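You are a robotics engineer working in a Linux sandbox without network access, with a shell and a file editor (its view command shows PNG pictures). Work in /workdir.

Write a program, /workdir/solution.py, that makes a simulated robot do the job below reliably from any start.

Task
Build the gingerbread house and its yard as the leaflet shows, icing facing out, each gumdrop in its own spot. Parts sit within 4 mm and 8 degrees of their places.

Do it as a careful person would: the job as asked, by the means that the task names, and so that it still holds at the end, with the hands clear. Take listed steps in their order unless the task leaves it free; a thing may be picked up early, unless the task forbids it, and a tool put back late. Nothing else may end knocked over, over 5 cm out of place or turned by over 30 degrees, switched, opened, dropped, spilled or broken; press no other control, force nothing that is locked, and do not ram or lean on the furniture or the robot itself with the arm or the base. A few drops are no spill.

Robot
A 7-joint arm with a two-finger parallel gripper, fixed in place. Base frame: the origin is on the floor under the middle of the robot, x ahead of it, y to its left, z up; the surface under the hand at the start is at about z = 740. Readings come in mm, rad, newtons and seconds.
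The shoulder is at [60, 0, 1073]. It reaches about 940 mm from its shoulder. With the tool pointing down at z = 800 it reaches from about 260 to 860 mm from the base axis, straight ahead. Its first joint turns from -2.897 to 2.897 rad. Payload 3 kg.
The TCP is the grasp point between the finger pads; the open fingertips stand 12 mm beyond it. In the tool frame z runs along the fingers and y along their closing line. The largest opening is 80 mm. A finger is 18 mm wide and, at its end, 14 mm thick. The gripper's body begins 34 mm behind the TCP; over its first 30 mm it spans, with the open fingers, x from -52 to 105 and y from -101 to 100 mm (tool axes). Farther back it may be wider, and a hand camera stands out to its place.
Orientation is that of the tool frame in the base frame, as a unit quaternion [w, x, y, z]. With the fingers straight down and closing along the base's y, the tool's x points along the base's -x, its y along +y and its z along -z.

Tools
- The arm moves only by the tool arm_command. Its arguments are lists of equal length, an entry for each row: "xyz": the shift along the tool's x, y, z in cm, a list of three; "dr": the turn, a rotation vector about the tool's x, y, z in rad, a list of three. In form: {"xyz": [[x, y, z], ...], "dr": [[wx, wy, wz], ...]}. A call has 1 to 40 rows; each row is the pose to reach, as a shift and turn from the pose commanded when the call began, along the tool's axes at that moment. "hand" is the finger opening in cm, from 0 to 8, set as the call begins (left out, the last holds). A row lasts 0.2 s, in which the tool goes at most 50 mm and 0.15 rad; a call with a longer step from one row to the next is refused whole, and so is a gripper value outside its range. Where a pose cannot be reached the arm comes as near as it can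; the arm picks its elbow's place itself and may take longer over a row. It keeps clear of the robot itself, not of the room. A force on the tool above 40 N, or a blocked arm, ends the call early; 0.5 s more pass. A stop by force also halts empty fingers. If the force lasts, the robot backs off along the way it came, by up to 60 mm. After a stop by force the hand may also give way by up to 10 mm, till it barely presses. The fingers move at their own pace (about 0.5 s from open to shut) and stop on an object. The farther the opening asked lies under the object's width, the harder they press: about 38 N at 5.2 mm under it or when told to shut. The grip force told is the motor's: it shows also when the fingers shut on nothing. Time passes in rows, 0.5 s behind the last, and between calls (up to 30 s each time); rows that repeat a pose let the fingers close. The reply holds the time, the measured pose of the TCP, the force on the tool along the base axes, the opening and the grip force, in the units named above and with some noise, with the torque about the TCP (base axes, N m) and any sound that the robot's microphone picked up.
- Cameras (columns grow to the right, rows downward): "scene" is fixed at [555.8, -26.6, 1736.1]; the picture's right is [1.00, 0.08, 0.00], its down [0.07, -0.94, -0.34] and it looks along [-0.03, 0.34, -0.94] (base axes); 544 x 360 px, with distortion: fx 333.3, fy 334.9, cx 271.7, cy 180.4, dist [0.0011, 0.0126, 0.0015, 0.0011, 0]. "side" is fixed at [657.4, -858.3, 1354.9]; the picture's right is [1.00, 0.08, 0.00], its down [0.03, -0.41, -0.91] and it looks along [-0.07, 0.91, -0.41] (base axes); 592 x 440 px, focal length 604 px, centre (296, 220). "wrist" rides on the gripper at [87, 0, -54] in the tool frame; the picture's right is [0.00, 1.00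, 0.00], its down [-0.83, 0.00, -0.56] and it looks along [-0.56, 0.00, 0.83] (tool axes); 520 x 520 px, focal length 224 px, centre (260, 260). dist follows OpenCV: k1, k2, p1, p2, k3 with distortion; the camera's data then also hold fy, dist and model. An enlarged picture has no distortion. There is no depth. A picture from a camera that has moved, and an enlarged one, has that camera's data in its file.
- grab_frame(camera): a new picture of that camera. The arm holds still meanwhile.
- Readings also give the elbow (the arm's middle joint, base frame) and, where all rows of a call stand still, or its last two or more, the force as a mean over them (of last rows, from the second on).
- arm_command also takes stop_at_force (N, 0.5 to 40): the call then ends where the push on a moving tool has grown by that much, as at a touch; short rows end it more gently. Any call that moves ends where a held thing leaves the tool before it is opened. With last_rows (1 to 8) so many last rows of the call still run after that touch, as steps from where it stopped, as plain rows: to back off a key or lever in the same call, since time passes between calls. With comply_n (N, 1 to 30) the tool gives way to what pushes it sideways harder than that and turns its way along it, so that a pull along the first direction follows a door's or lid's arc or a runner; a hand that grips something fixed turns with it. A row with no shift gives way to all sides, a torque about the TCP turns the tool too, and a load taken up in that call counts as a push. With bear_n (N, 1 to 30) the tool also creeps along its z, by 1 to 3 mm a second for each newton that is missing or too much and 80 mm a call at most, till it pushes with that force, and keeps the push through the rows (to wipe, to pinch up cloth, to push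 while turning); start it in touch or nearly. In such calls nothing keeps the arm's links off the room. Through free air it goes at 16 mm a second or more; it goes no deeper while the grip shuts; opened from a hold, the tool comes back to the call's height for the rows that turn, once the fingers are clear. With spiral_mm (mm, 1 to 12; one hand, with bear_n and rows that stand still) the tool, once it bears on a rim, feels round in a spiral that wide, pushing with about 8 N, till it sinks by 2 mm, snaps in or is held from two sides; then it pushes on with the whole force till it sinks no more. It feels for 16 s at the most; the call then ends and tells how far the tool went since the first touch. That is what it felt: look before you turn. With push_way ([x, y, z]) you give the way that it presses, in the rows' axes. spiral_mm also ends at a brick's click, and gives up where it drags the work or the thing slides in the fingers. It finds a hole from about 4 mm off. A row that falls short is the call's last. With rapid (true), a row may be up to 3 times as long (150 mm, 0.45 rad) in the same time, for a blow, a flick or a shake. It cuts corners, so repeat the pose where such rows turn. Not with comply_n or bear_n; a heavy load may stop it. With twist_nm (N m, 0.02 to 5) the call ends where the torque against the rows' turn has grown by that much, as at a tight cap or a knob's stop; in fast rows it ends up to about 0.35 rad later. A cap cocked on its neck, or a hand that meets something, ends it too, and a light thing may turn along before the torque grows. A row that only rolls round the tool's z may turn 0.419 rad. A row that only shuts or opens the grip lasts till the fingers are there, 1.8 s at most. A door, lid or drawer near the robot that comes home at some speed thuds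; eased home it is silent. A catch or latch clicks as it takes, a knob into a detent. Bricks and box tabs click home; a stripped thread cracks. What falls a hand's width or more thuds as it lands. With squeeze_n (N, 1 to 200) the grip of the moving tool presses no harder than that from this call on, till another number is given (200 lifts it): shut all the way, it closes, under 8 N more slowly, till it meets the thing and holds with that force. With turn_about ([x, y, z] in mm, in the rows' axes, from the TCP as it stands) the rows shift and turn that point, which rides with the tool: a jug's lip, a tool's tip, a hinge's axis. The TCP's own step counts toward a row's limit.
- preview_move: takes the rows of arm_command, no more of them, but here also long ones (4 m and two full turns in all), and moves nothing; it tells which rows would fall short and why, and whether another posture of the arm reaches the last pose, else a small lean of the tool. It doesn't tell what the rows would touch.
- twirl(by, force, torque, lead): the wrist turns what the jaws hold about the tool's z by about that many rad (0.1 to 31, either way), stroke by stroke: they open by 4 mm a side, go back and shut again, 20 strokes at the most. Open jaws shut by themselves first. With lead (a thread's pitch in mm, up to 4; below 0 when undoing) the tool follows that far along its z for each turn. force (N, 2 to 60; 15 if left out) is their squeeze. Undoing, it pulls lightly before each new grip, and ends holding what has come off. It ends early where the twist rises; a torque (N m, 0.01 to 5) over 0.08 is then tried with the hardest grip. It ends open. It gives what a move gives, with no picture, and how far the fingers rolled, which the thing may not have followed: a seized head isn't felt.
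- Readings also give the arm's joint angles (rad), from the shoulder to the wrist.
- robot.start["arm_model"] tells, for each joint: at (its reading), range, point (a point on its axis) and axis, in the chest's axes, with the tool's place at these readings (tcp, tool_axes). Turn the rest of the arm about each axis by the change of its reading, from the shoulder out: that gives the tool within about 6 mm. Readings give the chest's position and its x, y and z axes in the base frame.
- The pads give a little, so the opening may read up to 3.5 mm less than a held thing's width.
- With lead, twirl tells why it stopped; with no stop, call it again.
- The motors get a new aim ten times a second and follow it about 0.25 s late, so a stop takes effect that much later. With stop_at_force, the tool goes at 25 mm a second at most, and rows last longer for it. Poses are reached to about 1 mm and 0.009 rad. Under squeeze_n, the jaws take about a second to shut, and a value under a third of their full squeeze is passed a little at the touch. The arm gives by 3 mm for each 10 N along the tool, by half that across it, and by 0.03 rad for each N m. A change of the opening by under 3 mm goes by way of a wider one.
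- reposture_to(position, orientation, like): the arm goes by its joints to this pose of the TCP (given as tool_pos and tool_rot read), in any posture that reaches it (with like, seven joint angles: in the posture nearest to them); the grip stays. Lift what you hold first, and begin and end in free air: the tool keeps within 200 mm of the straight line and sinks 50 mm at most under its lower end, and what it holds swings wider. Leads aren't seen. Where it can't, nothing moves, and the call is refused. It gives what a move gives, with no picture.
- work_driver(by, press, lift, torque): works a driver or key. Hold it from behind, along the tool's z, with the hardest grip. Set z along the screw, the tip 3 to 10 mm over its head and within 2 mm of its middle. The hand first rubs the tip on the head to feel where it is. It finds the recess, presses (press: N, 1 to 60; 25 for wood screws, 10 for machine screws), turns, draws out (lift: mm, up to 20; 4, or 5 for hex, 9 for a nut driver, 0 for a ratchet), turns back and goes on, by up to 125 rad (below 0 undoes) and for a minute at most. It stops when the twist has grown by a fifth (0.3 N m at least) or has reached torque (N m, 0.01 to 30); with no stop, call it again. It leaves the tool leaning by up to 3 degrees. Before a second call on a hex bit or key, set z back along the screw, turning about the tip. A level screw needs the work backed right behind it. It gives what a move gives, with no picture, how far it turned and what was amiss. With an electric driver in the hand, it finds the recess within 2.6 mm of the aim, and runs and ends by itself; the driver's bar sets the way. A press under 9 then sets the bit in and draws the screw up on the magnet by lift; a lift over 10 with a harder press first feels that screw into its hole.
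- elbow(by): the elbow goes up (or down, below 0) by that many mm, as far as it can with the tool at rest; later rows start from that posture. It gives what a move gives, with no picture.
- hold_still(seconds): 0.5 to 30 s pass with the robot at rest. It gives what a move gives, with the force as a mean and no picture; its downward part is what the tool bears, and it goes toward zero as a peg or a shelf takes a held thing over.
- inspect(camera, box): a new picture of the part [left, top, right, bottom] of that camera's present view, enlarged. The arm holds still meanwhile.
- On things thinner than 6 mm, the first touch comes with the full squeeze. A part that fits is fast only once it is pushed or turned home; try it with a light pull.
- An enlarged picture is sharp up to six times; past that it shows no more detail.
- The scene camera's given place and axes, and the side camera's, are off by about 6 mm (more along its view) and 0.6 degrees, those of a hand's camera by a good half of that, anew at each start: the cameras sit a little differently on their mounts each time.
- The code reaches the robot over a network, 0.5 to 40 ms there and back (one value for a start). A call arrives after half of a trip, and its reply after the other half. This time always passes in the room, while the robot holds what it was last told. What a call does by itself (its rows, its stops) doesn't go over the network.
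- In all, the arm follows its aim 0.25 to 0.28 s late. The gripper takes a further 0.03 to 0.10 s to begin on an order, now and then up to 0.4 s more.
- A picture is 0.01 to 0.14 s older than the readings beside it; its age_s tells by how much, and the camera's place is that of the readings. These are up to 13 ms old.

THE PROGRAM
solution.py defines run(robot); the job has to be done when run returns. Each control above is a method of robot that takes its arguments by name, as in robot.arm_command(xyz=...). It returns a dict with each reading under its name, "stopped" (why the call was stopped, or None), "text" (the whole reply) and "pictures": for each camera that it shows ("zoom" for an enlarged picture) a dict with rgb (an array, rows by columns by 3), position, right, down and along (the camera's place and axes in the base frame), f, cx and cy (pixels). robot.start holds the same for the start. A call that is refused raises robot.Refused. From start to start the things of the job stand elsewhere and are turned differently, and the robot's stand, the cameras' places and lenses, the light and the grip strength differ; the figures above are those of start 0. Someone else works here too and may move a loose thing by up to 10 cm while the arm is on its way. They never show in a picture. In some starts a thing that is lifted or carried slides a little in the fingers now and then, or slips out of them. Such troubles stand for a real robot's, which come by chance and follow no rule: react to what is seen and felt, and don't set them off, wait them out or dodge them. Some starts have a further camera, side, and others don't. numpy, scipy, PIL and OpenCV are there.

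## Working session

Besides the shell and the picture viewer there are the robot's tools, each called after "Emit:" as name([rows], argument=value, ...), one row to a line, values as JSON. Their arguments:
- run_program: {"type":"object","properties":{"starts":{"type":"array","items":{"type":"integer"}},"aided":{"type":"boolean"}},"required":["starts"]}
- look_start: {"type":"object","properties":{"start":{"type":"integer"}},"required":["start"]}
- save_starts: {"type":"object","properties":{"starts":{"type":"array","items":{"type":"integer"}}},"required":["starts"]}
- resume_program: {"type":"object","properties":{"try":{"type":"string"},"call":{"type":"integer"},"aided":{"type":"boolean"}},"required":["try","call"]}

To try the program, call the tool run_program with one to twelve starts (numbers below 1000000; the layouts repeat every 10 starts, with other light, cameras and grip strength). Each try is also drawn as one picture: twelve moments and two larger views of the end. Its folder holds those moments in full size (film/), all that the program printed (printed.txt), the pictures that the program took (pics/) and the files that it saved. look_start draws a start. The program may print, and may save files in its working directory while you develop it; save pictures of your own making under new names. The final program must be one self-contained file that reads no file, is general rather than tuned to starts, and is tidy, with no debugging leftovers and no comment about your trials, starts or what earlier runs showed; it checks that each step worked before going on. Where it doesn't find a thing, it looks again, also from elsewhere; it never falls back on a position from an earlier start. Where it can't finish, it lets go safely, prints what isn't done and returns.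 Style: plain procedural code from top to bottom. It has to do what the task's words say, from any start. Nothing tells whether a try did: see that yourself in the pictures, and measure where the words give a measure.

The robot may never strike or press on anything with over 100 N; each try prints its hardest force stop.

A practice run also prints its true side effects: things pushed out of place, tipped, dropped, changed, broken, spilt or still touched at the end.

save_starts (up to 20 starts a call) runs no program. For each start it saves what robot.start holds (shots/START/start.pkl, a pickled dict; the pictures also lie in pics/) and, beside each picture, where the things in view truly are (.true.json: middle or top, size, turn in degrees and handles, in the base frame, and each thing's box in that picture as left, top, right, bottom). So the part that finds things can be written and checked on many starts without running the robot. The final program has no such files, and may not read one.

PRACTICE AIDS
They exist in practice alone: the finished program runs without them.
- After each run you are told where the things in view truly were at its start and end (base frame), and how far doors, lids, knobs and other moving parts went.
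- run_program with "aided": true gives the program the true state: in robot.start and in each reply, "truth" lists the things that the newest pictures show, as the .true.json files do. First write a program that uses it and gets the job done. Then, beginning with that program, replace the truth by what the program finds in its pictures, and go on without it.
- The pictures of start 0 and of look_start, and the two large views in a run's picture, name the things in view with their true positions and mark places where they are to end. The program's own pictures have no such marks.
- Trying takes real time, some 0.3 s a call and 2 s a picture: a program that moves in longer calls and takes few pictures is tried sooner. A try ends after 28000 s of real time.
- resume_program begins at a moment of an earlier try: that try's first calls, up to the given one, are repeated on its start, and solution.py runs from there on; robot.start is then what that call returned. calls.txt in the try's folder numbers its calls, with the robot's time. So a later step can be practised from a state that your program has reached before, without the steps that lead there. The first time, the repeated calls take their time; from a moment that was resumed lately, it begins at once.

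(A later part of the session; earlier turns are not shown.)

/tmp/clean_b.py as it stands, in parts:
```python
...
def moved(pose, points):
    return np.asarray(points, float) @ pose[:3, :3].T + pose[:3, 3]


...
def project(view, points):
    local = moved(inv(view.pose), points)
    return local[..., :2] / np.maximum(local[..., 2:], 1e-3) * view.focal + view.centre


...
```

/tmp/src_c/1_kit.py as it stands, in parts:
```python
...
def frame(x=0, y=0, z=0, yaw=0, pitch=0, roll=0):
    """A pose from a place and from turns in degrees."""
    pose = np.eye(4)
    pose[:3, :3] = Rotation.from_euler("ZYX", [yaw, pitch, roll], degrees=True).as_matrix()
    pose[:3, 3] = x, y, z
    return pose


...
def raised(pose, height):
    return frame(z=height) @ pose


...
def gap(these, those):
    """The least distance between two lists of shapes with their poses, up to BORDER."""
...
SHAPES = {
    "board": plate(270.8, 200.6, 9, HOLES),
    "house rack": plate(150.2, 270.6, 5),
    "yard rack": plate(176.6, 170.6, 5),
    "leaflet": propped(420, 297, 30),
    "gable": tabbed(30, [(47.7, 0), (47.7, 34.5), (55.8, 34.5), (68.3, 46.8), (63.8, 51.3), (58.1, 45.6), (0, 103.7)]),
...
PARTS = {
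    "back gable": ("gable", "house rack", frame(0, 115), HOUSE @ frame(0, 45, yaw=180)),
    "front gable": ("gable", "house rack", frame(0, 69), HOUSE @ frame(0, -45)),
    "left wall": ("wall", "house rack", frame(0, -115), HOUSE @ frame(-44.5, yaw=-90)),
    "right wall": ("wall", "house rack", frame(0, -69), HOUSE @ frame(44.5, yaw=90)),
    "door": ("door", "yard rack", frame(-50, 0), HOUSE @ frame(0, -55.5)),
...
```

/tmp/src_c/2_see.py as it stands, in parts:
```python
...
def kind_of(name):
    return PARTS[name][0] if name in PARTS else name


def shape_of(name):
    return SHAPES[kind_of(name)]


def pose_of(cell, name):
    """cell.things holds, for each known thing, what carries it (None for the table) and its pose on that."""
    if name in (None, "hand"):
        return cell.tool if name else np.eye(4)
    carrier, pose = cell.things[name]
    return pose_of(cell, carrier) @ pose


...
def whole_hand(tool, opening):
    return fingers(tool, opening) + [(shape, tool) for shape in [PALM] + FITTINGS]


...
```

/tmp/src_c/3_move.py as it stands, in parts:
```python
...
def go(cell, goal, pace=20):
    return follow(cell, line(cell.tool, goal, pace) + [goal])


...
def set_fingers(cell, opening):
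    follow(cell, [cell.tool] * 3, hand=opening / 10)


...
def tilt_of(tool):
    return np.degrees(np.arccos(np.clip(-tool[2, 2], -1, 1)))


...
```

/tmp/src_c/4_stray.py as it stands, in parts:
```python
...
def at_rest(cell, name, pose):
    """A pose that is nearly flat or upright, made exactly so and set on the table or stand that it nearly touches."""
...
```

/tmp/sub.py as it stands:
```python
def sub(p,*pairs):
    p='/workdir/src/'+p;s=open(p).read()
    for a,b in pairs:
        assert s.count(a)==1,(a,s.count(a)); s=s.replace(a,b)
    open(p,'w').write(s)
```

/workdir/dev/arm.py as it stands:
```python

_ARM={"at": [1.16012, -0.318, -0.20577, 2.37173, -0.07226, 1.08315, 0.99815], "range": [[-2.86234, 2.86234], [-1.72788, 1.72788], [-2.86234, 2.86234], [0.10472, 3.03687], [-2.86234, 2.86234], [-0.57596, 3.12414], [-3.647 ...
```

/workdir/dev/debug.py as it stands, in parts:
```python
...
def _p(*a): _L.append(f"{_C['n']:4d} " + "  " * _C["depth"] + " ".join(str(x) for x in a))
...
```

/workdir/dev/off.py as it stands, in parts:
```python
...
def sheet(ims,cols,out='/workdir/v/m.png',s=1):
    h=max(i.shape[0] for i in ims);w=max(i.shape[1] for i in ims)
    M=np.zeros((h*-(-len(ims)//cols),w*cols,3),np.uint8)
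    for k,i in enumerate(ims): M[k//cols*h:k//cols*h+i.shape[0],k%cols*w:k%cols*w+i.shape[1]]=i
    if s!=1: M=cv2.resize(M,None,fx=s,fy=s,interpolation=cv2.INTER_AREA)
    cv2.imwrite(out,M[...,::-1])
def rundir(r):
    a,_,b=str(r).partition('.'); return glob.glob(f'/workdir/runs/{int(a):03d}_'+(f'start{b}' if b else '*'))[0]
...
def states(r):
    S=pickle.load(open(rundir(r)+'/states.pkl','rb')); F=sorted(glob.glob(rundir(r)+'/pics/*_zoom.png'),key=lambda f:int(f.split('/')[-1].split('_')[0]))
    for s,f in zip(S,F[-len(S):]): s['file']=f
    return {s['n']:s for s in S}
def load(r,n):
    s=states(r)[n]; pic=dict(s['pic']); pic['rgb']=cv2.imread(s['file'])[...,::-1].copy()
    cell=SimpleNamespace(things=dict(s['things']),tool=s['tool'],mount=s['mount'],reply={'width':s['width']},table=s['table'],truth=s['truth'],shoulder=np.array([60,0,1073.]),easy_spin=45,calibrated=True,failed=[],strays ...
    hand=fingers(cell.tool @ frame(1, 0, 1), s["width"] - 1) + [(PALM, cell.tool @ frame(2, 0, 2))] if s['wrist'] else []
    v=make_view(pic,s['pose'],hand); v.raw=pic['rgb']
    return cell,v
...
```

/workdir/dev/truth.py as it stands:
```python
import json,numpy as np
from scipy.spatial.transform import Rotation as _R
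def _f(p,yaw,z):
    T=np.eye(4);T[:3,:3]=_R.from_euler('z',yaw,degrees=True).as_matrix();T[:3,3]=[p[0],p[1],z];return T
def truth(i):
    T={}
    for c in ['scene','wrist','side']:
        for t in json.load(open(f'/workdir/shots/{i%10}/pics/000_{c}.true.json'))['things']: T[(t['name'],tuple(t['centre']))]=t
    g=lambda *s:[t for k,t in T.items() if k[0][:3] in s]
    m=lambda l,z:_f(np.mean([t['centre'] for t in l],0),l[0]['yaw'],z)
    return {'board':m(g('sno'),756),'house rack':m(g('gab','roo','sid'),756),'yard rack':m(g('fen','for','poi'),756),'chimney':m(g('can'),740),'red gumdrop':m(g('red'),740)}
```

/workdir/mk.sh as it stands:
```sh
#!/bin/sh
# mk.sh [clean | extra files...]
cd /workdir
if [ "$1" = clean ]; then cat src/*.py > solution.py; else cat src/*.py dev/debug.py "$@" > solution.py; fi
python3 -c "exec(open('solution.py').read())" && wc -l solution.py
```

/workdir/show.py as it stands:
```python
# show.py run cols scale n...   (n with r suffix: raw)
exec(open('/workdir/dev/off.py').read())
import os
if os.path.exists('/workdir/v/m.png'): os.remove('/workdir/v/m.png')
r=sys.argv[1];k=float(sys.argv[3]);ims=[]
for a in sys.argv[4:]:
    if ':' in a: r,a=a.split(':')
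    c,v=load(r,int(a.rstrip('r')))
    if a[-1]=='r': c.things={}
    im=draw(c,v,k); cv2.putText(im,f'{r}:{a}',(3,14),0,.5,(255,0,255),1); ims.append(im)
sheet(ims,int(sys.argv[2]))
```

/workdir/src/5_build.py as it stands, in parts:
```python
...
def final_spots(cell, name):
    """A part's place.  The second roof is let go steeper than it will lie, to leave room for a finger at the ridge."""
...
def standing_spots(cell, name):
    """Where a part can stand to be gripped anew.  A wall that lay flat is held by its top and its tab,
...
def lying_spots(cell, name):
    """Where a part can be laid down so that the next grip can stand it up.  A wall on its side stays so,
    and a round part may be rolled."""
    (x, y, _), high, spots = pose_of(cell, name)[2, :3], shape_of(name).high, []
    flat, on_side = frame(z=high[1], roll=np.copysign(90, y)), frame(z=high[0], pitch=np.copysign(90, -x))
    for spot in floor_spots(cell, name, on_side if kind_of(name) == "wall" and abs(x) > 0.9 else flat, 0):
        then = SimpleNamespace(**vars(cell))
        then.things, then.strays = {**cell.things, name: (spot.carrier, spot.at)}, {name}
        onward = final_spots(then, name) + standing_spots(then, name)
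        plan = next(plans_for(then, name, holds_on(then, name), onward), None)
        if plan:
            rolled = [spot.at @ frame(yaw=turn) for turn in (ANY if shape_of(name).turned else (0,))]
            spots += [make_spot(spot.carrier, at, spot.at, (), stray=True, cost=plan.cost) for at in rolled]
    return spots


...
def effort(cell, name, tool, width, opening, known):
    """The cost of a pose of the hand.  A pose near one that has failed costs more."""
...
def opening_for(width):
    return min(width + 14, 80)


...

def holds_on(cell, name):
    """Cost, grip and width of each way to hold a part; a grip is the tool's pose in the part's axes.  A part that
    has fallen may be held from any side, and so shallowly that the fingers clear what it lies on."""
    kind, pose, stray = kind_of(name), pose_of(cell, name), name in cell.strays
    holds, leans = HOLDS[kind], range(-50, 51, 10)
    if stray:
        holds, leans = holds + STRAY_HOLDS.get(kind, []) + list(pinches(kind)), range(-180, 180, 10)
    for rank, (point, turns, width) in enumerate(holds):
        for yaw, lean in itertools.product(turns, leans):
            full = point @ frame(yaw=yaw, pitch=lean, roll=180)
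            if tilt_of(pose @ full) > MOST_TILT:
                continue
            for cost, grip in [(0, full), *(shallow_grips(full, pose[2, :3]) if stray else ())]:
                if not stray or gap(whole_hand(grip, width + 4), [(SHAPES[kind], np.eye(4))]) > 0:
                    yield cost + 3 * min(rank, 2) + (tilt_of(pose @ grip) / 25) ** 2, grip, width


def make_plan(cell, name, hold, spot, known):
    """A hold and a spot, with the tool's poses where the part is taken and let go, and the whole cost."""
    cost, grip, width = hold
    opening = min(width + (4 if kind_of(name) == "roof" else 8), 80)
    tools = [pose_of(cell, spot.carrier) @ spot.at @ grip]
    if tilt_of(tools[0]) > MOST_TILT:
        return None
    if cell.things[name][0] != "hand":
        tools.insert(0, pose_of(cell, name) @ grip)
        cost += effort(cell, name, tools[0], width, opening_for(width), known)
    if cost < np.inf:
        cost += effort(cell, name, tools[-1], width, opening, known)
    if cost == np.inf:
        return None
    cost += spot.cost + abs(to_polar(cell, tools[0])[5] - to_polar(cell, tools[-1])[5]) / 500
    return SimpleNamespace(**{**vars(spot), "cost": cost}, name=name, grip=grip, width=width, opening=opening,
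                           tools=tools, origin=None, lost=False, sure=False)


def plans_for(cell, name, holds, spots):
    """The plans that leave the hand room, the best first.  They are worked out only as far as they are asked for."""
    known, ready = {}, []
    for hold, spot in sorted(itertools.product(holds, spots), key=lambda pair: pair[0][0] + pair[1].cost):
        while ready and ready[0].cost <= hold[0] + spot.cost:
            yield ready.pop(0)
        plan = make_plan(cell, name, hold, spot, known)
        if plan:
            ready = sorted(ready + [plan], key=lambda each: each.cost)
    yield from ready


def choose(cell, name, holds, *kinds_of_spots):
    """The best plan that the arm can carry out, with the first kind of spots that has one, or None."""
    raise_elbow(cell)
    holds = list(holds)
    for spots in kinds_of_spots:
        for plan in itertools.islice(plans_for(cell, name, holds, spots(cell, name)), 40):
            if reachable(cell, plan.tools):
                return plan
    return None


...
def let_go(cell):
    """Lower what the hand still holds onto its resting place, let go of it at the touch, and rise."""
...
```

```bash
cd /workdir && python - <<'E'
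exec(open('/tmp/sub.py').read())
sub('5_build.py',
('''    (x, y, _), high, spots = pose_of(cell, name)[2, :3], shape_of(name).high, []
''','''    (x, y, _), high, holds, spots = pose_of(cell, name)[2, :3], shape_of(name).high, [], []
'''),
('''        onward = final_spots(then, name) + standing_spots(then, name)
        plan = next(plans_for(then, name, holds_on(then, name), onward), None)
''','''        holds = holds or list(holds_on(then, name))
        plan = next(plans_for(then, name, holds, final_spots(then, name) + standing_spots(then, name)), None)
'''))
E
./mk.sh dev/arm.py dev/x11.py
```

```text
1804 solution.py
```

Emit:
resume_program(try="044_start12908", call=242)

```text
start 12908: the program ran to its end; ended at 643 s after 100 calls; force stops 0; side effects: none; picture: runs/048_start12908/film.png
truly, at the start (base frame, mm): snow board middle [357.0, 573.0, 748.0], turned 93.0 degrees; side wall cookie middle [134.0, 334.0, 778.0], turned 3.0 degrees; gable cookie middle [125.0, 518.0, 803.0], turned 3.0 degrees; roof cookie middle [130.0, 426.0, 786.0], turned 3.0 degrees; fence cookie middle [544.0, 375.0, 766.0], turned -2.0 degrees; peppermint stick middle [596.0, 433.0, 776.0], turned -2.0 degrees; side wall cookie middle [132.0, 380.0, 778.0], turned 3.0 degrees; gable cookie middle [123.0, 564.0, 803.0], turned 3.0 degrees; roof cookie middle [127.0, 472.0, 786.0], turned 3.0 degrees; fence cookie middle [634.0, 371.0, 766.0], turned -2.0 degrees; peppermint stick middle [646.0, 431.0, 776.0], turned -2.0 degrees; door cookie middle [541.0, 435.0, 773.0], turned -2.0 degrees; forked tree cookie middle [549.0, 495.0, 783.0], turned -2.0 degrees; pointed tree cookie middle [639.0, 491.0, 790.0], turned -2.0 degrees; candy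 chimney middle [727.0, 392.0, 760.0], turned 27.0 degrees; red gumdrop middle [559.0, 577.0, 751.0], turned -12.0 degrees
truly, at the end (base frame, mm): snow board middle [357.0, 573.0, 748.0], turned 93.0 degrees; side wall cookie middle [326.0, 496.0, 778.0], turned 3.0 degrees; gable cookie middle [369.0, 543.0, 803.0], turned 93.0 degrees; roof cookie middle [102.0, 424.0, 786.0], turned 3.0 degrees; fence cookie middle [544.0, 375.0, 766.0], turned -2.0 degrees; peppermint stick middle [596.0, 433.0, 776.0], turned -2.0 degrees; side wall cookie middle [322.0, 586.0, 778.0], turned -177.0 degrees; gable cookie middle [279.0, 539.0, 803.0], turned -87.0 degrees; roof cookie middle [98.0, 470.0, 786.0], turned 3.0 degrees; fence cookie middle [634.0, 372.0, 766.0], turned -2.0 degrees; peppermint stick middle [646.0, 431.0, 776.0], turned -2.0 degrees; door cookie middle [379.0, 544.0, 773.0], turned 93.0 degrees; forked tree cookie middle [549.0, 495.0, 783.0], turned -2.0 degrees; pointed tree cookie middle [639.0, 491.0, 790.0], turned -2.0 degrees; candy chimney middle [727.0, 392.0, 760.0], turned 27.0 degrees; red gumdrop middle [559.0, 577.0, 751.0], turned -12.0 degrees
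The house and its yard are built.
real 455 cpu 354
```

```bash
cd /workdir && grep "<choose\|<locate\|<verify\|<set_down\|INHAND\|STOP" runs/048_start12908/log.txt | cut -c1-140; C=$(grep "PIC wrist" runs/048_start12908/log.txt | awk '$1>40 {printf "%s ",$1}'); python show.py 48.12908 8 0.3 $C
```

```text
  38   <locate [327.4 444.1 767.4 -97.4   0.  101.6]
  39   <choose None
  40   <choose green gumdrop cost 26.1 grip [   2.8   10.4   12.9 -105.    80.     0. ] board 0.0 False
  47   INHAND [ 0.13 -0.   -0.19  0.   -0.02  0.  ] best share 0.96 fits 4
  49   INHAND [-0.07 -0.   -0.01  0.   -0.02  0.  ] best share 0.96 fits 3
  52     INHAND [ 0.15  0.   -0.04 -0.   -0.    0.  ] best share 0.96 fits 3
  55     . 6 [438.2, 466.0, 777.0] F [0.5, -0.7, 0.3] w 17.4 {'stop_at_force': 2.5} STOP stopped in row 6: the force on the tool changed by 
  57 <set_down green gumdrop cost 26.1 grip [   2.8   10.4   12.9 -105.    80.     0. ] board 0.0 False
  58 <verify True
  59   <choose green gumdrop cost 9.8 grip [  0.    8.   21.1 -90.  -60.  180. ] board 120.0 True
  66   INHAND [ 2.82 -0.   -1.08 -0.   -1.8  -0.  ] best share 0.96 fits 8
  69   INHAND [ 0.07  0.    0.06  0.   -0.01 -0.  ] best share 0.98 fits 3
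  72     INHAND [ 0.06  0.   -0.04  0.   -0.01  0.  ] best share 0.98 fits 3
  80     . 5 [334.1, 446.7, 771.0] F [0.9, 0.3, 0.2] w 16.9 {'stop_at_force': 5} STOP stopped in row 5: the force on the tool changed by as 
  81     . 5 [334.2, 446.6, 770.7] F [-0.4, 0.6, 1.8] w 16.9 {'stop_at_force': 9} STOP stopped in row 5: the force on the tool changed by as
  82     . 5 [334.3, 446.5, 770.7] F [-0.4, -0.4, 2.0] w 16.9 {'stop_at_force': 7} STOP stopped in row 4: the force on the tool changed by a
  83     . 5 [334.4, 446.4, 770.7] F [-0.1, -0.6, 1.4] w 16.9 {'stop_at_force': 7} STOP stopped in row 3: the force on the tool changed by a
  84     . 5 [334.4, 446.4, 770.7] F [-0.1, -0.3, 1.9] w 16.9 {'stop_at_force': 7} STOP stopped in row 3: the force on the tool changed by a
  85     INHAND [ 0.05  0.    0.02  0.    0.   -0.  ] best share 0.98 fits 3
  88 <set_down green gumdrop cost 9.8 grip [  0.    8.   21.1 -90.  -60.  180. ] board 120.0 True
  89 <verify True
```

View /workdir/v/m.png

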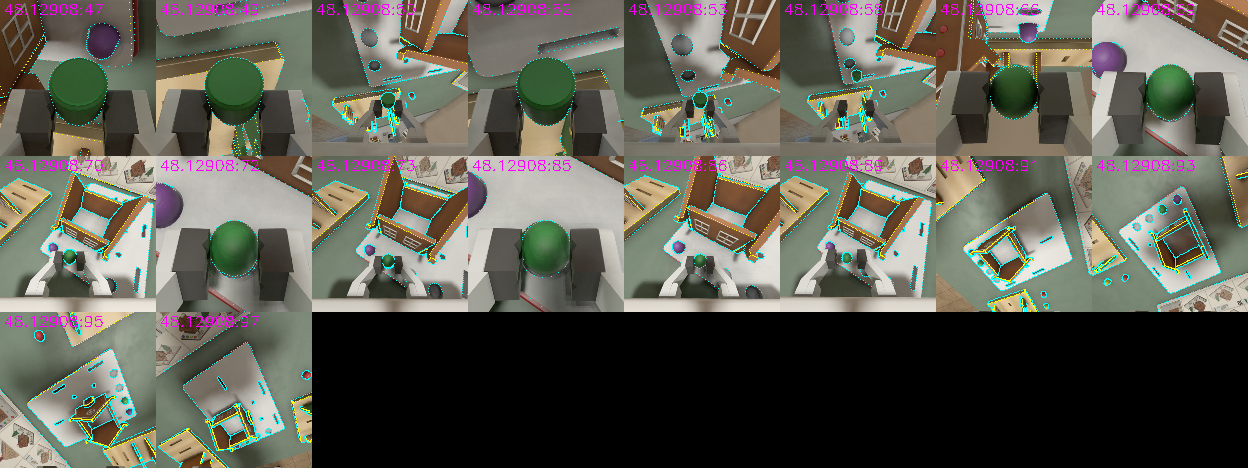

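```bash
cd /workdir && cat > dev/x12.py <<'E'

_law, _inst, _dropped = look_at_work, install, set()
def build_order(cell): return [n for n in list(PARTS)[:9] if n != "door"]
def look_at_work(cell, plan, leeway=12):
    if not hasattr(cell, "rng"): cell.rng = np.random.default_rng(int(cell.table * 1e4))
    r = cell.rng
    if plan.name not in _dropped:
        _dropped.add(plan.name)
        if kind_of(plan.name) == "gumdrop":
            go(cell, raised(cell.tool, r.uniform(0, 30)) @ frame(0, r.normal() * 4, -abs(r.normal() * 2)))
            set_fingers(cell, 26); go(cell, raised(cell.tool, 30)); set_fingers(cell, 0); _p("DROP", plan.name)
        else: plan.grip = plan.grip @ frame(z=6)
    return _law(cell, plan, leeway)
def install(cell, name):
    n = _C["n"]
    try: _inst(cell, name); "gum" in name and print("ok", name[:3], n, _C["n"], end="; ")
    except RuntimeError as e: print("FAIL", n, _C["n"], e, end="; "); let_go(cell)
E
./mk.sh dev/x12.py
```

```text
1797 solution.py
```

Emit:
run_program(starts=[120,121,122,124,126,129])

```text
start 120: the program ran to its end; ended at 616 s after 320 calls; force stops 0; side effects: none; picture: runs/049_start120/film.png
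truly, at the start (base frame, mm): snow board middle [526.0, 258.0, 748.0], turned -45.0 degrees; side wall cookie middle [306.0, 403.0, 778.0], turned -42.0 degrees; gable cookie middle [429.0, 540.0, 803.0], turned -42.0 degrees; roof cookie middle [367.0, 471.0, 786.0], turned -42.0 degrees; fence cookie middle [731.0, 181.0, 766.0], turned -50.0 degrees; peppermint stick middle [809.0, 181.0, 776.0], turned -50.0 degrees; side wall cookie middle [337.0, 437.0, 778.0], turned -42.0 degrees; gable cookie middle [460.0, 574.0, 803.0], turned -42.0 degrees; roof cookie middle [398.0, 506.0, 786.0], turned -42.0 degrees; fence cookie middle [788.0, 112.0, 766.0], turned -50.0 degrees; peppermint stick middle [841.0, 143.0, 776.0], turned -50.0 degrees; door cookie middle [774.0, 224.0, 773.0], turned -50.0 degrees; forked tree cookie middle [823.0, 258.0, 783.0], turned -50.0 degrees; pointed tree cookie middle [881.0, 189.0, 790.0], turned -50.0 degrees; candy chimney middle [651.0, -42.0, 760.0], turned 79.0 degrees; red gumdrop middle [550.0, 46.0, 751.0], turned 13.0 degrees
truly, at the end (base frame, mm): snow board middle [526.0, 258.0, 748.0], turned -45.0 degrees; side wall cookie middle [498.0, 336.0, 778.0], turned -135.0 degrees; gable cookie middle [498.0, 272.0, 803.0], turned -45.0 degrees; roof cookie middle [367.0, 471.0, 786.0], turned -42.0 degrees; fence cookie middle [731.0, 181.0, 766.0], turned -50.0 degrees; peppermint stick middle [809.0, 181.0, 776.0], turned -50.0 degrees; side wall cookie middle [562.0, 273.0, 778.0], turned 45.0 degrees; gable cookie middle [562.0, 336.0, 803.0], turned 135.0 degrees; roof cookie middle [398.0, 506.0, 786.0], turned -42.0 degrees; fence cookie middle [788.0, 112.0, 766.0], turned -50.0 degrees; peppermint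 stick middle [841.0, 143.0, 776.0], turned -50.0 degrees; door cookie middle [774.0, 224.0, 773.0], turned -50.0 degrees; forked tree cookie middle [823.0, 258.0, 783.0], turned -50.0 degrees; pointed tree cookie middle [881.0, 189.0, 790.0], turned -50.0 degrees; candy chimney middle [651.0, -42.0, 760.0], turned 79.0 degrees; red gumdrop middle [408.0, 308.0, 761.0], turned 28.0 degrees
ok pur 146 180; FAIL 180 214 the green gumdrop could not be picked up; ok yel 215 251; ok red 251 312; The house and its yard are built.
real 1659 cpu 595

start 121: the program ran to its end; ended at 735 s after 351 calls; force stops 0; side effects: none; picture: runs/049_start121/film.png
truly, at the start (base frame, mm): snow board middle [258.0, 452.0, 748.0], turned 101.0 degrees; side wall cookie middle [-13.0, 429.0, 778.0], turned -11.0 degrees; gable cookie middle [23.0, 609.0, 803.0], turned -11.0 degrees; roof cookie middle [5.0, 519.0, 786.0], turned -11.0 degrees; fence cookie middle [459.0, 470.0, 766.0], turned 3.0 degrees; peppermint stick middle [506.0, 532.0, 776.0], turned 3.0 degrees; side wall cookie middle [-4.0, 474.0, 778.0], turned -11.0 degrees; gable cookie middle [32.0, 654.0, 803.0], turned -11.0 degrees; roof cookie middle [14.0, 564.0, 786.0], turned -11.0 degrees; fence cookie middle [549.0, 475.0, 766.0], turned 3.0 degrees; peppermint stick middle [556.0, 535.0, 776.0], turned 3.0 degrees; door cookie middle [451.0, 529.0, 773.0], turned 3.0 degrees; forked tree cookie middle [453.0, 589.0, 783.0], turned 3.0 degrees; pointed tree cookie middle [543.0, 594.0, 790.0], turned 3.0 degrees; candy chimney middle [458.0, 658.0, 760.0], turned -47.0 degrees; red gumdrop middle [679.0, 479.0, 751.0], turned -51.0 degrees
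truly, at the end (base frame, mm): snow board middle [257.0, 456.0, 748.0], turned 100.0 degrees; side wall cookie middle [235.0, 376.0, 778.0], turned 10.0 degrees; gable cookie middle [272.0, 428.0, 803.0], turned 100.0 degrees; roof cookie middle [5.0, 519.0, 786.0], turned -11.0 degrees; fence cookie middle [459.0, 470.0, 766.0], turned 3.0 degrees; peppermint stick middle [506.0, 532.0, 776.0], turned 3.0 degrees; side wall cookie middle [220.0, 464.0, 778.0], turned -170.0 degrees; gable cookie middle [183.0, 412.0, 803.0], turned -80.0 degrees; roof cookie middle [14.0, 564.0, 786.0], turned -11.0 degrees; fence cookie middle [549.0, 475.0, 766.0], turned 3.0 degrees; peppermint stick middle [556.0, 535.0, 776.0], turned 3.0 degrees; door cookie middle [451.0, 529.0, 773.0], turned 3.0 degrees; forked tree cookie middle [453.0, 589.0, 783.0], turned 3.0 degrees; pointed tree cookie middle [543.0, 594.0, 790.0], turned 3.0 degrees; candy chimney middle [458.0, 658.0, 760.0], turned -47.0 degrees; red gumdrop middle [324.0, 348.0, 761.0], turned 76.0 degrees
FAIL 133 192 the purple gumdrop could not be picked up; ok gre 193 253; ok yel 253 288; ok red 288 343; The house and its yard are built.
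real 1507 cpu 484

start 122: the program ran to its end; ended at 561 s after 288 calls; force stops 0; side effects: none; picture: runs/049_start122/film.png
truly, at the start (base frame, mm): snow board middle [589.0, 262.0, 748.0], turned -115.0 degrees; side wall cookie middle [375.0, 403.0, 778.0], turned -43.0 degrees; gable cookie middle [502.0, 537.0, 803.0], turned -43.0 degrees; roof cookie middle [438.0, 470.0, 786.0], turned -43.0 degrees; fence cookie middle [765.0, 100.0, 766.0], turned -34.0 degrees; peppermint stick middle [840.0, 122.0, 776.0], turned -34.0 degrees; side wall cookie middle [407.0, 437.0, 778.0], turned -43.0 degrees; gable cookie middle [533.0, 570.0, 803.0], turned -43.0 degrees; roof cookie middle [470.0, 504.0, 786.0], turned -43.0 degrees; fence cookie middle [840.0, 50.0, 766.0], turned -34.0 degrees; peppermint stick middle [881.0, 94.0, 776.0], turned -34.0 degrees; door cookie middle [794.0, 153.0, 773.0], turned -34.0 degrees; forked tree cookie middle [831.0, 200.0, 783.0], turned -34.0 degrees; pointed tree cookie middle [906.0, 150.0, 790.0], turned -34.0 degrees; candy chimney middle [657.0, -54.0, 760.0], turned 157.0 degrees; red gumdrop middle [647.0, 28.0, 751.0], turned 79.0 degrees
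truly, at the end (base frame, mm): snow board middle [589.0, 262.0, 748.0], turned -115.0 degrees; side wall cookie middle [652.0, 315.0, 778.0], turned 155.0 degrees; gable cookie middle [593.0, 294.0, 803.0], turned -115.0 degrees; roof cookie middle [438.0, 470.0, 786.0], turned -43.0 degrees; fence cookie middle [765.0, 100.0, 766.0], turned -34.0 degrees; peppermint stick middle [840.0, 122.0, 776.0], turned -34.0 degrees; side wall cookie middle [615.0, 234.0, 778.0], turned -25.0 degrees; gable cookie middle [674.0, 256.0, 803.0], turned 65.0 degrees; roof cookie middle [470.0, 504.0, 786.0], turned -43.0 degrees; fence cookie middle [840.0, 50.0, 766.0], turned -34.0 degrees; peppermint stick middle [881.0, 94.0, 776.0], turned -34.0 degrees; door cookie middle [794.0, 153.0, 773.0], turned -34.0 degrees; forked tree cookie middle [831.0, 200.0, 783.0], turned -34.0 degrees; pointed tree cookie middle [906.0, 150.0, 790.0], turned -34.0 degrees; candy chimney middle [657.0, -54.0, 760.0], turned 157.0 degrees; red gumdrop middle [596.0, 389.0, 761.0], turned 115.0 degrees
ok pur 129 181; ok gre 181 213; ok yel 213 245; ok red 245 280; The house and its yard are built.
real 468 cpu 87

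start 124: the program ran to its end; ended at 785 s after 358 calls; force stops 0; side effects: none; picture: runs/049_start124/film.png
truly, at the start (base frame, mm): snow board middle [503.0, 248.0, 748.0], turned 61.0 degrees; side wall cookie middle [182.0, 315.0, 778.0], turned -47.0 degrees; gable cookie middle [317.0, 441.0, 803.0], turned -47.0 degrees; roof cookie middle [249.0, 378.0, 786.0], turned -47.0 degrees; fence cookie middle [549.0, -1.0, 766.0], turned -54.0 degrees; peppermint stick middle [627.0, -5.0, 776.0], turned -54.0 degrees; side wall cookie middle [216.0, 346.0, 778.0], turned -47.0 degrees; gable cookie middle [350.0, 472.0, 803.0], turned -47.0 degrees; roof cookie middle [283.0, 409.0, 786.0], turned -47.0 degrees; fence cookie middle [602.0, -73.0, 766.0], turned -54.0 degrees; peppermint stick middle [656.0, -46.0, 776.0], turned -54.0 degrees; door cookie middle [594.0, 39.0, 773.0], turned -54.0 degrees; forked tree cookie middle [645.0, 70.0, 783.0], turned -54.0 degrees; pointed tree cookie middle [699.0, -2.0, 790.0], turned -54.0 degrees; candy chimney middle [515.0, -103.0, 760.0], turned 130.0 degrees; red gumdrop middle [796.0, -215.0, 751.0], turned 31.0 degrees
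truly, at the end (base frame, mm): snow board middle [503.0, 248.0, 748.0], turned 61.0 degrees; side wall cookie middle [437.0, 199.0, 778.0], turned -29.0 degrees; gable cookie middle [498.0, 217.0, 803.0], turned 62.0 degrees; roof cookie middle [249.0, 378.0, 786.0], turned -47.0 degrees; fence cookie middle [549.0, -1.0, 766.0], turned -54.0 degrees; peppermint stick middle [627.0, -5.0, 776.0], turned -54.0 degrees; side wall cookie middle [479.0, 278.0, 778.0], turned 152.0 degrees; gable cookie middle [419.0, 260.0, 803.0], turned -118.0 degrees; roof cookie middle [283.0, 409.0, 786.0], turned -47.0 degrees; fence cookie middle [602.0, -73.0, 766.0], turned -54.0 degrees; peppermint stick middle [656.0, -46.0, 776.0], turned -54.0 degrees; door cookie middle [594.0, 39.0, 773.0], turned -54.0 degrees; forked tree cookie middle [645.0, 70.0, 783.0], turned -54.0 degrees; pointed tree cookie middle [699.0, -2.0, 790.0], turned -54.0 degrees; candy chimney middle [515.0, -103.0, 760.0], turned 130.0 degrees; red gumdrop middle [497.0, 124.0, 764.0], turned 138.0 degrees
ok pur 139 219; ok gre 219 280; FAIL 280 314 the yellow gumdrop could not be picked up; FAIL 315 347 the red gumdrop could not be picked up; The house and its yard are built.
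real 2379 cpu 1262

start 126: the program ran to its end; ended at 1452 s after 602 calls; force stops 2, the hardest at 40 N; side effects: none; picture: runs/049_start126/film.png
truly, at the start (base frame, mm): snow board middle [487.0, 212.0, 748.0], turned -136.0 degrees; side wall cookie middle [295.0, 354.0, 778.0], turned -52.0 degrees; gable cookie middle [440.0, 468.0, 803.0], turned -52.0 degrees; roof cookie middle [368.0, 411.0, 786.0], turned -52.0 degrees; fence cookie middle [620.0, 22.0, 766.0], turned -75.0 degrees; peppermint stick middle [691.0, -11.0, 776.0], turned -75.0 degrees; side wall cookie middle [331.0, 383.0, 778.0], turned -52.0 degrees; gable cookie middle [476.0, 496.0, 803.0], turned -52.0 degrees; roof cookie middle [404.0, 439.0, 786.0], turned -52.0 degrees; fence cookie middle [643.0, -65.0, 766.0], turned -75.0 degrees; peppermint stick middle [704.0, -59.0, 776.0], turned -75.0 degrees; door cookie middle [677.0, 42.0, 773.0], turned -75.0 degrees; forked tree cookie middle [736.0, 53.0, 783.0], turned -75.0 degrees; pointed tree cookie middle [759.0, -34.0, 790.0], turned -75.0 degrees; candy chimney middle [481.0, 15.0, 760.0], turned -149.0 degrees; red gumdrop middle [888.0, 5.0, 751.0], turned 40.0 degrees
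truly, at the end (base frame, mm): snow board middle [487.0, 212.0, 748.0], turned -136.0 degrees; side wall cookie middle [565.0, 239.0, 778.0], turned 134.0 degrees; gable cookie middle [501.0, 240.0, 803.0], turned -136.0 degrees; roof cookie middle [350.0, 435.0, 786.0], turned -52.0 degrees; fence cookie middle [620.0, 22.0, 766.0], turned -75.0 degrees; peppermint stick middle [691.0, -11.0, 776.0], turned -75.0 degrees; side wall cookie middle [501.0, 176.0, 778.0], turned -46.0 degrees; gable cookie middle [564.0, 175.0, 803.0], turned 45.0 degrees; roof cookie middle [386.0, 463.0, 786.0], turned -53.0 degrees; fence cookie middle [643.0, -65.0, 766.0], turned -75.0 degrees; peppermint stick middle [704.0, -59.0, 776.0], turned -75.0 degrees; door cookie middle [677.0, 42.0, 773.0], turned -75.0 degrees; forked tree cookie middle [736.0, 53.0, 783.0], turned -75.0 degrees; pointed tree cookie middle [759.0, -34.0, 790.0], turned -75.0 degrees; candy chimney middle [481.0, 15.0, 760.0], turned -149.0 degrees; red gumdrop middle [538.0, 330.0, 761.0], turned 55.0 degrees
ok pur 148 419; ok gre 419 453; FAIL 453 506 the yellow gumdrop could not be picked up; ok red 507 594; The house and its yard are built.
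real 4426 cpu 3003

start 129: the program ran to its end; ended at 817 s after 398 calls; force stops 0; side effects: none; picture: runs/049_start129/film.png
truly, at the start (base frame, mm): snow board middle [528.0, 238.0, 748.0], turned 146.0 degrees; side wall cookie middle [301.0, 389.0, 778.0], turned -45.0 degrees; gable cookie middle [432.0, 518.0, 803.0], turned -45.0 degrees; roof cookie middle [367.0, 454.0, 786.0], turned -45.0 degrees; fence cookie middle [764.0, 62.0, 766.0], turned -21.0 degrees; peppermint stick middle [833.0, 100.0, 776.0], turned -21.0 degrees; side wall cookie middle [334.0, 421.0, 778.0], turned -45.0 degrees; gable cookie middle [465.0, 551.0, 803.0], turned -45.0 degrees; roof cookie middle [399.0, 486.0, 786.0], turned -45.0 degrees; fence cookie middle [848.0, 29.0, 766.0], turned -21.0 degrees; peppermint stick middle [879.0, 82.0, 776.0], turned -21.0 degrees; door cookie middle [781.0, 120.0, 773.0], turned -21.0 degrees; forked tree cookie middle [808.0, 174.0, 783.0], turned -21.0 degrees; pointed tree cookie middle [892.0, 141.0, 790.0], turned -21.0 degrees; candy chimney middle [647.0, -58.0, 760.0], turned 39.0 degrees; red gumdrop middle [610.0, 13.0, 751.0], turned 51.0 degrees
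truly, at the end (base frame, mm): snow board middle [525.0, 240.0, 748.0], turned 146.0 degrees; side wall cookie middle [568.0, 169.0, 778.0], turned 56.0 degrees; gable cookie middle [556.0, 232.0, 803.0], turned 146.0 degrees; roof cookie middle [367.0, 454.0, 786.0], turned -45.0 degrees; fence cookie middle [764.0, 62.0, 766.0], turned -21.0 degrees; peppermint stick middle [833.0, 100.0, 776.0], turned -21.0 degrees; side wall cookie middle [494.0, 219.0, 778.0], turned -124.0 degrees; gable cookie middle [506.0, 156.0, 803.0], turned -34.0 degrees; roof cookie middle [400.0, 486.0, 786.0], turned -45.0 degrees; fence cookie middle [848.0, 29.0, 766.0], turned -21.0 degrees; peppermint stick middle [879.0, 82.0, 776.0], turned -21.0 degrees; door cookie middle [781.0, 120.0, 773.0], turned -21.0 degrees; forked tree cookie middle [808.0, 174.0, 783.0], turned -21.0 degrees; pointed tree cookie middle [892.0, 141.0, 790.0], turned -21.0 degrees; candy chimney middle [733.0, -34.0, 760.0], turned 23.0 degrees; red gumdrop middle [650.0, 214.0, 761.0], turned 80.0 degrees
ok pur 139 171; ok gre 171 245; ok yel 245 316; ok red 316 390; The house and its yard are built.
real 1781 cpu 631
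```

```bash
cd /workdir && cp /tmp/clean_b.py solution.py; cat > dev/g2.py <<'E'
exec(open('/workdir/dev/off.py').read())
import re
CASES=[('49.120',214),('49.121',192),('49.124',314),('49.124',347),('49.126',506)]
def case(r,n):
    L=[l for l in open(rundir(r)+'/log.txt') if int(l.split()[0])<=n and '>pick' in l];nm=L[-1].split('>pick ')[1].strip()
    k=max(k for k in states(r) if k<=n);c,v=load(r,k);c.strays=set(states(r)[k]['strays']);return nm,c,k
if __name__=='__main__':
  ims=[]
  for r,n in CASES:
    nm,c,k=case(r,n)
    P=inv(pose_of(c,'board'))@pose_of(c,nm);print(r,nm,moved(P,(0,0,9)),P[:3,2],round(np.degrees(np.arccos(P[2,2]))))
    for j in [j for j in states(r) if j<=n][-4:]:
        v=load(r,j)[1];x,y=project(v,moved(pose_of(c,nm),(0,0,9)))
        ims.append((255*(cv2.resize(cv2.getRectSubPix(v.raw,(80,80),(x,y)),(150,150),interpolation=cv2.INTER_CUBIC)/255)**.7).astype(np.uint8))
  sheet(ims,8)
E
python dev/g2.py; grep -v "fit " runs/049_start126/log.txt | grep "STOP" | grep -v "stop_at_force" | cut -c1-220; grep "<choose [a-z]\|<locate\|<verify\|<set_down None\|DROP" runs/049_start126/log.txt | awk '$1>148 && $1<420' | sed 's/  */ /g; s/purple gumdrop//' | cut -c1-110
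```

```text
49.120 green gumdrop [-113.77   29.27    7.86] [ 0.48 -0.73  0.48] 61
 225     . 30 [627.2, 256.4, 999.0] F [-1.3, -2.6, 3.2] w 0.0  STOP stopped in row 7: the held thing left the tool; the commanded pose is now the measured one  [stopped in row 7: the held thing left the tool; the command
 343   . 3 [359.7, 176.6, 782.3] F [0.2, -0.6, 1.8] w 0.0 {'hand': 0.0} STOP stopped in row 2: the force on the tool passed its limit at 40 N (the readings are from after the stop); the c  [mean force: [-0.24, -2.2, 4.99
 344   . 3 [360.1, 176.2, 782.4] F [0.0, 1.0, 0.1] w 6.6 {'hand': 3.25} STOP stopped in row 1: the force on the tool passed its limit at 40 N (the readings are from after the stop); the c  [mean force: [-0.89, -2.05, 5.7
 149 <choose  cost 4.2 grip [ 0. 0. 19.5 0. 10. 180. ] board 180.0 True
 162 DROP 
 165 <set_down None
 174 <locate [ 626. 238.4 758.1 -136. -0. 51. ]
 183 <choose  cost 13.1 grip [ -1.5 2.6 31.7 -60. -50. 180. ] board 90.0 True
 200 <locate [623. 237.8 758.1 156.7 0. 55. ]
 201 <choose  cost 5.0 grip [ 0. 7. 22.9 90. 30. 180. ] board 60.0 True
 217 <locate [621.3 237.6 759.4 164.8 -0. 69.3]
 218 <choose  cost 8.8 grip [ 0. 7. 22.9 90. 30. 180. ] board 60.0 True
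 226 <set_down None
 234 <locate [ 736.9 115.9 749.9 -146.2 0. 90.6]
 245 <locate [ 737.6 116.5 749.8 -145.6 -0. 93.9]
 254 <choose  cost 7.9 grip [ 0. 6.4 20.7 90. -80. -0. ] board 135.0 False
 276 <verify True
 277 <choose  cost 13.5 grip [ 0. 12.5 22.3 -90. -50. 180. ] board 120.0 True
 291 <locate None
 299 <locate None
 307 <locate [401.1 268.8 765.2 93.2 -0. 89.6]
 317 <locate [401.1 268.3 765.1 92.2 -0. 90.3]
 318 <choose  cost 63.2 grip [ 0. 12.2 8. 90. -40. -0. ] board 135.0 False
 337 <verify True
 338 <choose  cost 31.9 grip [ 0. 12.5 22.3 -90. -50. 180. ] board 120.0 True
 355 <locate [363.7 202. 765.4 -1.4 0. 93.2]
 356 <choose  cost 33.8 grip [ 0. 12.5 22.3 -90. -50. 180. ] board 120.0 True
 372 <locate [370. 305.5 740.2 -38.9 0. 0.9]
 380 <locate [369.2 305.5 739.6 10.8 0. 0.6]
 381 <choose  cost 4.6 grip [ 0. 0. 19.5 -150. -10. -180. ] board 120.0 True
 382 <choose left roof cost 4.7 grip [ 0. 0. 76.5 0. -30. 180. ] board -90.0 True
 393 <choose  cost 4.6 grip [ 0. 0. 19.5 -150. -10. -180. ] board 120.0 True
 419 <verify TrueTraceback (most recent call last):
  File "/workdir/dev/g2.py", line 11, in <module>
    P=inv(pose_of(c,'board'))@pose_of(c,nm);print(r,nm,moved(P,(0,0,9)),P[:3,2],round(np.degrees(np.arccos(P[2,2]))))
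                              ~~~~~~~^^^^^^
  File "<string>", line 17, in pose_of
KeyError: 'purple gumdrop'
```

View /workdir/v/m.png

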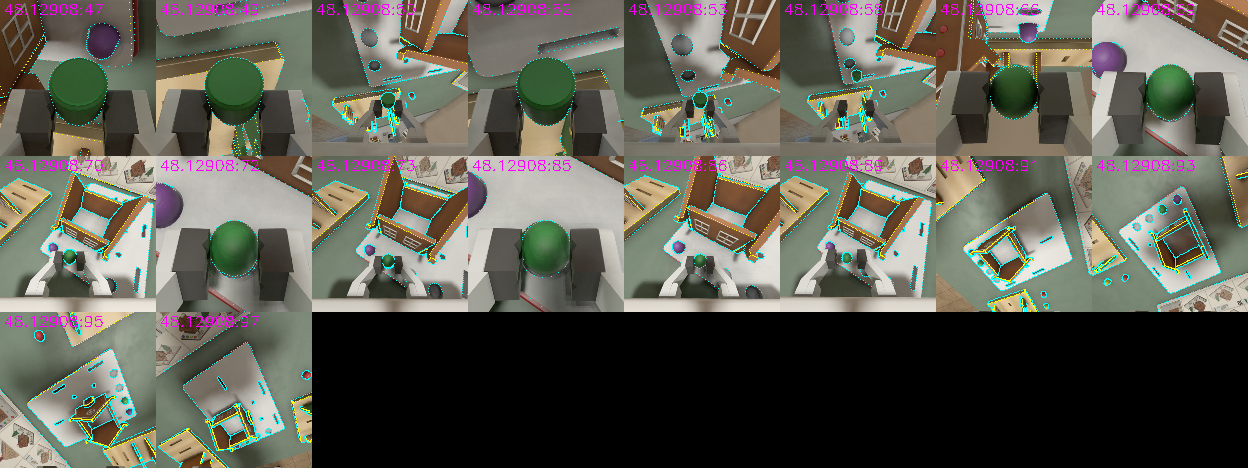

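```bash
cd /workdir && python - <<'E'
s=open('dev/g2.py').read()
s=s.replace("c.strays=set(states(r)[k]['strays']);","c.strays=set(states(r)[k]['strays'])|{nm}\n    l=[l for l in open(rundir(r)+'/log.txt') if int(l.split()[0])<=n and '<locate [' in l][-1]\n    c.things[nm]=None,at_rest(c,nm,frame(*map(float,l.split('[')[1].strip(' ]\\n').split())));")
open('dev/g2.py','w').write(s)
E
python dev/g2.py; for s in 120 121 122 124 126 129; do python - <<E
import re,numpy as np
exec(open('/workdir/src/1_kit.py').read())
L=open('runs/049_start$s/log.txt').read().split('\n');o=[]
I=[i for i,l in enumerate(L) if re.search(r'<choose \w+ gumdrop',l)]
for i,j in zip(I,I[1:]+[len(L)]):
    g=frame(*map(float,L[i].split('[')[1].split(']')[0].split()));seg='\n'.join(L[i:j])
    if 'DROP' in seg: continue
    zs=[z for z in np.arange(0,21,.5) if abs((p:=moved(inv(g),(0,0,z)))[0])<9.3 and p[2]<12]
    o.append(f"{min(zs,default=99):.0f}{'F' if 'True' in L[i] else ''}:{'ok' if re.search('<set_down [a-z]',seg) else 'lost' if '<set_down None' in seg else 'miss' if 'find_stray' in seg else '-'}")
print($s,*o)
E
done
```

```text
49.120 green gumdrop [-113.72   29.28    7.86] [ 0.48 -0.73  0.48] 61
49.121 purple gumdrop [-113.31   76.33    5.36] [-0.51 -0.84 -0.16] 99
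49.124 yellow gumdrop [-105.35  -15.87    9.7 ] [ 0.18 -0.98 -0.  ] 90
49.124 red gumdrop [-113.45  -52.81    6.65] [ 0.57 -0.57  0.59] 54
49.126 yellow gumdrop [-116.67   -9.64    5.46] [-0.01 -0.98  0.2 ] 79
120 13F:ok
121 18F:miss 16F:ok 12F:ok
122 17F:ok
124 8:ok 11F:ok 16F:ok
126 18F:miss 14F:miss 14F:lost 12:ok 19F:miss 8:ok 19F:miss 19F:miss 8F:- 8F:ok 18F:miss 8:- 8:ok 12F:ok
129 18:miss 16F:ok 20F:miss 16F:ok 20F:miss 14F:ok
```

View /workdir/v/m.png

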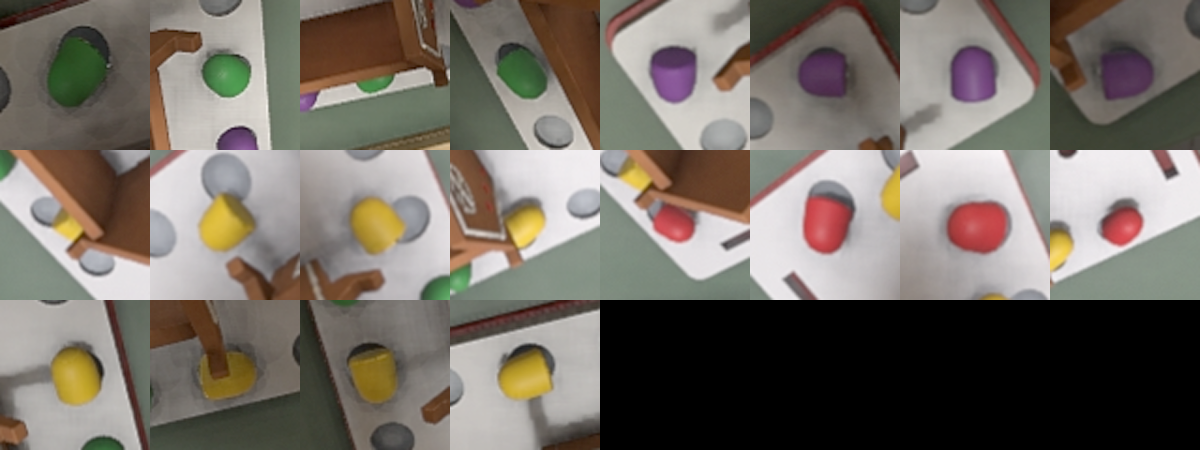

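```bash
cd /workdir && python - <<'E'
exec(open('/tmp/sub.py').read())
sub('5_build.py',
('''def holds_on(cell, name):
    """Cost, grip and width of each way to hold a part; a grip is the tool's pose in the part's axes.  A part that
    has fallen may be held from any side, and so shallowly that the fingers clear what it lies on."""
''','''def insecurity(kind, grip):
    """The cost of a grip that is askew to a gumdrop's axis.  Pads that meet only its dome would slide off."""
    if kind != "gumdrop":
        return 0
    x, _, z = moved(inv(grip), [(0, 0, 9), (0, 0, 13)]).T
    return 15 * abs(grip[2, 1]) if ((abs(x) < 9.25) & (z < 12)).any() else np.inf


def holds_on(cell, name):
    """Cost, grip and width of each way to hold a part; a grip is the tool's pose in the part's axes.  A part that
    has fallen may be held from any side, and so shallowly that the fingers clear what it lies on.  A gumdrop may
    then also be taken like a ball."""
'''),
('''range(-180, 180, 10)
    for rank''','''range(-180, 180, 10)
        if kind == "gumdrop":
            holds.append((inv(pose) @ frame(*moved(pose, (0, 0, 10))), range(0, 360, 15), 21))
    for rank'''),
('''                if not stray or gap(whole_hand(grip, width + 4), [(SHAPES[kind], np.eye(4))]) > 0:
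''','''                cost += insecurity(kind, grip)
                if not stray or cost < np.inf and gap(whole_hand(grip, width + 4), [(SHAPES[kind], np.eye(4))]) > 0:
'''))
E
cat > dev/g3.py <<'E'
import sys;A=sys.argv[1:];__name__='x'
exec(open('/workdir/dev/g2.py').read())
for i in map(int,A):
    nm,c,k=case(*CASES[i]);t=time.time();H=list(holds_on(c,nm));o=[i,len(H),round(time.time()-t)]
    kn={};ok=[h for h in H if effort(c,nm,pose_of(c,nm)@h[1],h[2],opening_for(h[2]),kn)<np.inf];o+=['pickable',len(ok)]
    for sp in (final_spots,standing_spots,lying_spots) if ok else ():
        t=time.time();S=sp(c,nm);t1=time.time();p=next(plans_for(c,nm,ok,S),None)
        o+=[sp.__name__,len(S),round(t1-t),round(time.time()-t1)]
        if p: o+=[round(p.cost),p.carrier,p.at[:3,3],p.width,round(p.grip[2,1],2),[round(tilt_of(x)) for x in p.tools]];break
    print(*o,flush=True)
E
export OMP_NUM_THREADS=1; timeout 560 python dev/g3.py 0 1 2 & timeout 560 python dev/g3.py 3 4; wait
```

```text
0 1512 2 pickable 0
3 1612 2 pickable 2 final_spots 12 0 0 standing_spots 12 0 0 lying_spots 240 355 1
1 1716 2 pickable 7 final_spots 12 0 0 standing_spots 12 0 0 lying_spots 228 343 12 46 board [ 75.  -24.5   9.7] 21 -0.92 [20, 11]
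```

```bash
cd /workdir && python - <<'E'
exec(open('/tmp/sub.py').read())
sub('5_build.py',
('''high, holds, spots = pose_of(cell, name)[2, :3], shape_of(name).high, [], []''','''high, holds, known, spots = pose_of(cell, name)[2, :3], shape_of(name).high, [], {}, []'''),
('''final_spots(then, name) + standing_spots(then, name)), None)''','''final_spots(then, name) + standing_spots(then, name), known), None)'''),
('''def plans_for(cell, name, holds, spots):
    """The plans that leave the hand room, the best first.  They are worked out only as far as they are asked for."""
    known, ready = {}, []
''','''def plans_for(cell, name, holds, spots, known):
    """The plans that leave the hand room, the best first.  They are worked out only as far as they are asked for;
    known keeps the costs of the hand's poses."""
    ready = []
'''),
('''plans_for(cell, name, holds, spots(cell, name)), 40)''','''plans_for(cell, name, holds, spots(cell, name), {}), 40)'''),
('''moved(pose, (0, 0, 10))), range(0, 360, 15), 21))''','''moved(pose, (0, 0, 9.5))), range(0, 360, 15), 22))'''))
E
sed -i 's/plans_for(c,nm,ok,S)/plans_for(c,nm,ok,S,{})/' dev/g3.py
export OMP_NUM_THREADS=1; timeout 560 python dev/g3.py 0 1 2 & timeout 560 python dev/g3.py 4 3; wait
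```

```text
0 1980 2 pickable 8 final_spots 12 0 0 standing_spots 12 0 0 lying_spots 264 303 7
4 2204 2 pickable 50 final_spots 12 0 1 standing_spots 12 0 1 lying_spots 252 316 14 32 board [118.5 -73.    9.7] 22 0.98 [30, 11]
```

```bash
cd /workdir && python - <<'E'
exec(open('/tmp/sub.py').read())
sub('5_build.py',
('''    if cell.things[name][0] != "hand":
        tools.insert(0, pose_of(cell, name) @ grip)
        cost += effort(cell, name, tools[0], width, opening_for(width), known)
    if cost < np.inf:
        cost += effort(cell, name, tools[-1], width, opening, known)
''','''    cost += effort(cell, name, tools[0], width, opening, known)
    if cost < np.inf and cell.things[name][0] != "hand":
        tools.insert(0, pose_of(cell, name) @ grip)
        cost += effort(cell, name, tools[0], width, opening_for(width), known)
'''),
('''        holds = holds or list(holds_on(then, name))
''','''        holds = holds or [hold for hold in holds_on(then, name) if insecurity(kind_of(name), hold[1]) < 1]
'''))
E
export OMP_NUM_THREADS=1; timeout 570 python dev/g3.py 0 1 2 & timeout 570 python dev/g3.py 4 3; wait
```

```text
0 1980 2 pickable 8 final_spots 12 0 0 standing_spots 12 0 0 lying_spots 264 106 7
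4 2204 2 pickable 50 final_spots 12 0 1 standing_spots 12 0 1 lying_spots 252 107 15 32 board [118.5 -73.    9.7] 22 0.98 [30, 11]
1 2190 2 pickable 24 final_spots 12 0 0 standing_spots 12 0 0 lying_spots 228 86 26 35 board [ 75.  -24.5   9.7] 22 -0.92 [10, 21]
3 1944 2 pickable 22 final_spots 12 0 2 standing_spots 12 0 2 lying_spots 240 101 14
2 2310 2 pickable 93 final_spots 12 0 0 standing_spots 12 0 0 lying_spots 228 102 12 29 board [ 67.58 -27.58   9.7 ] 22 0.84 [40, 40]
```

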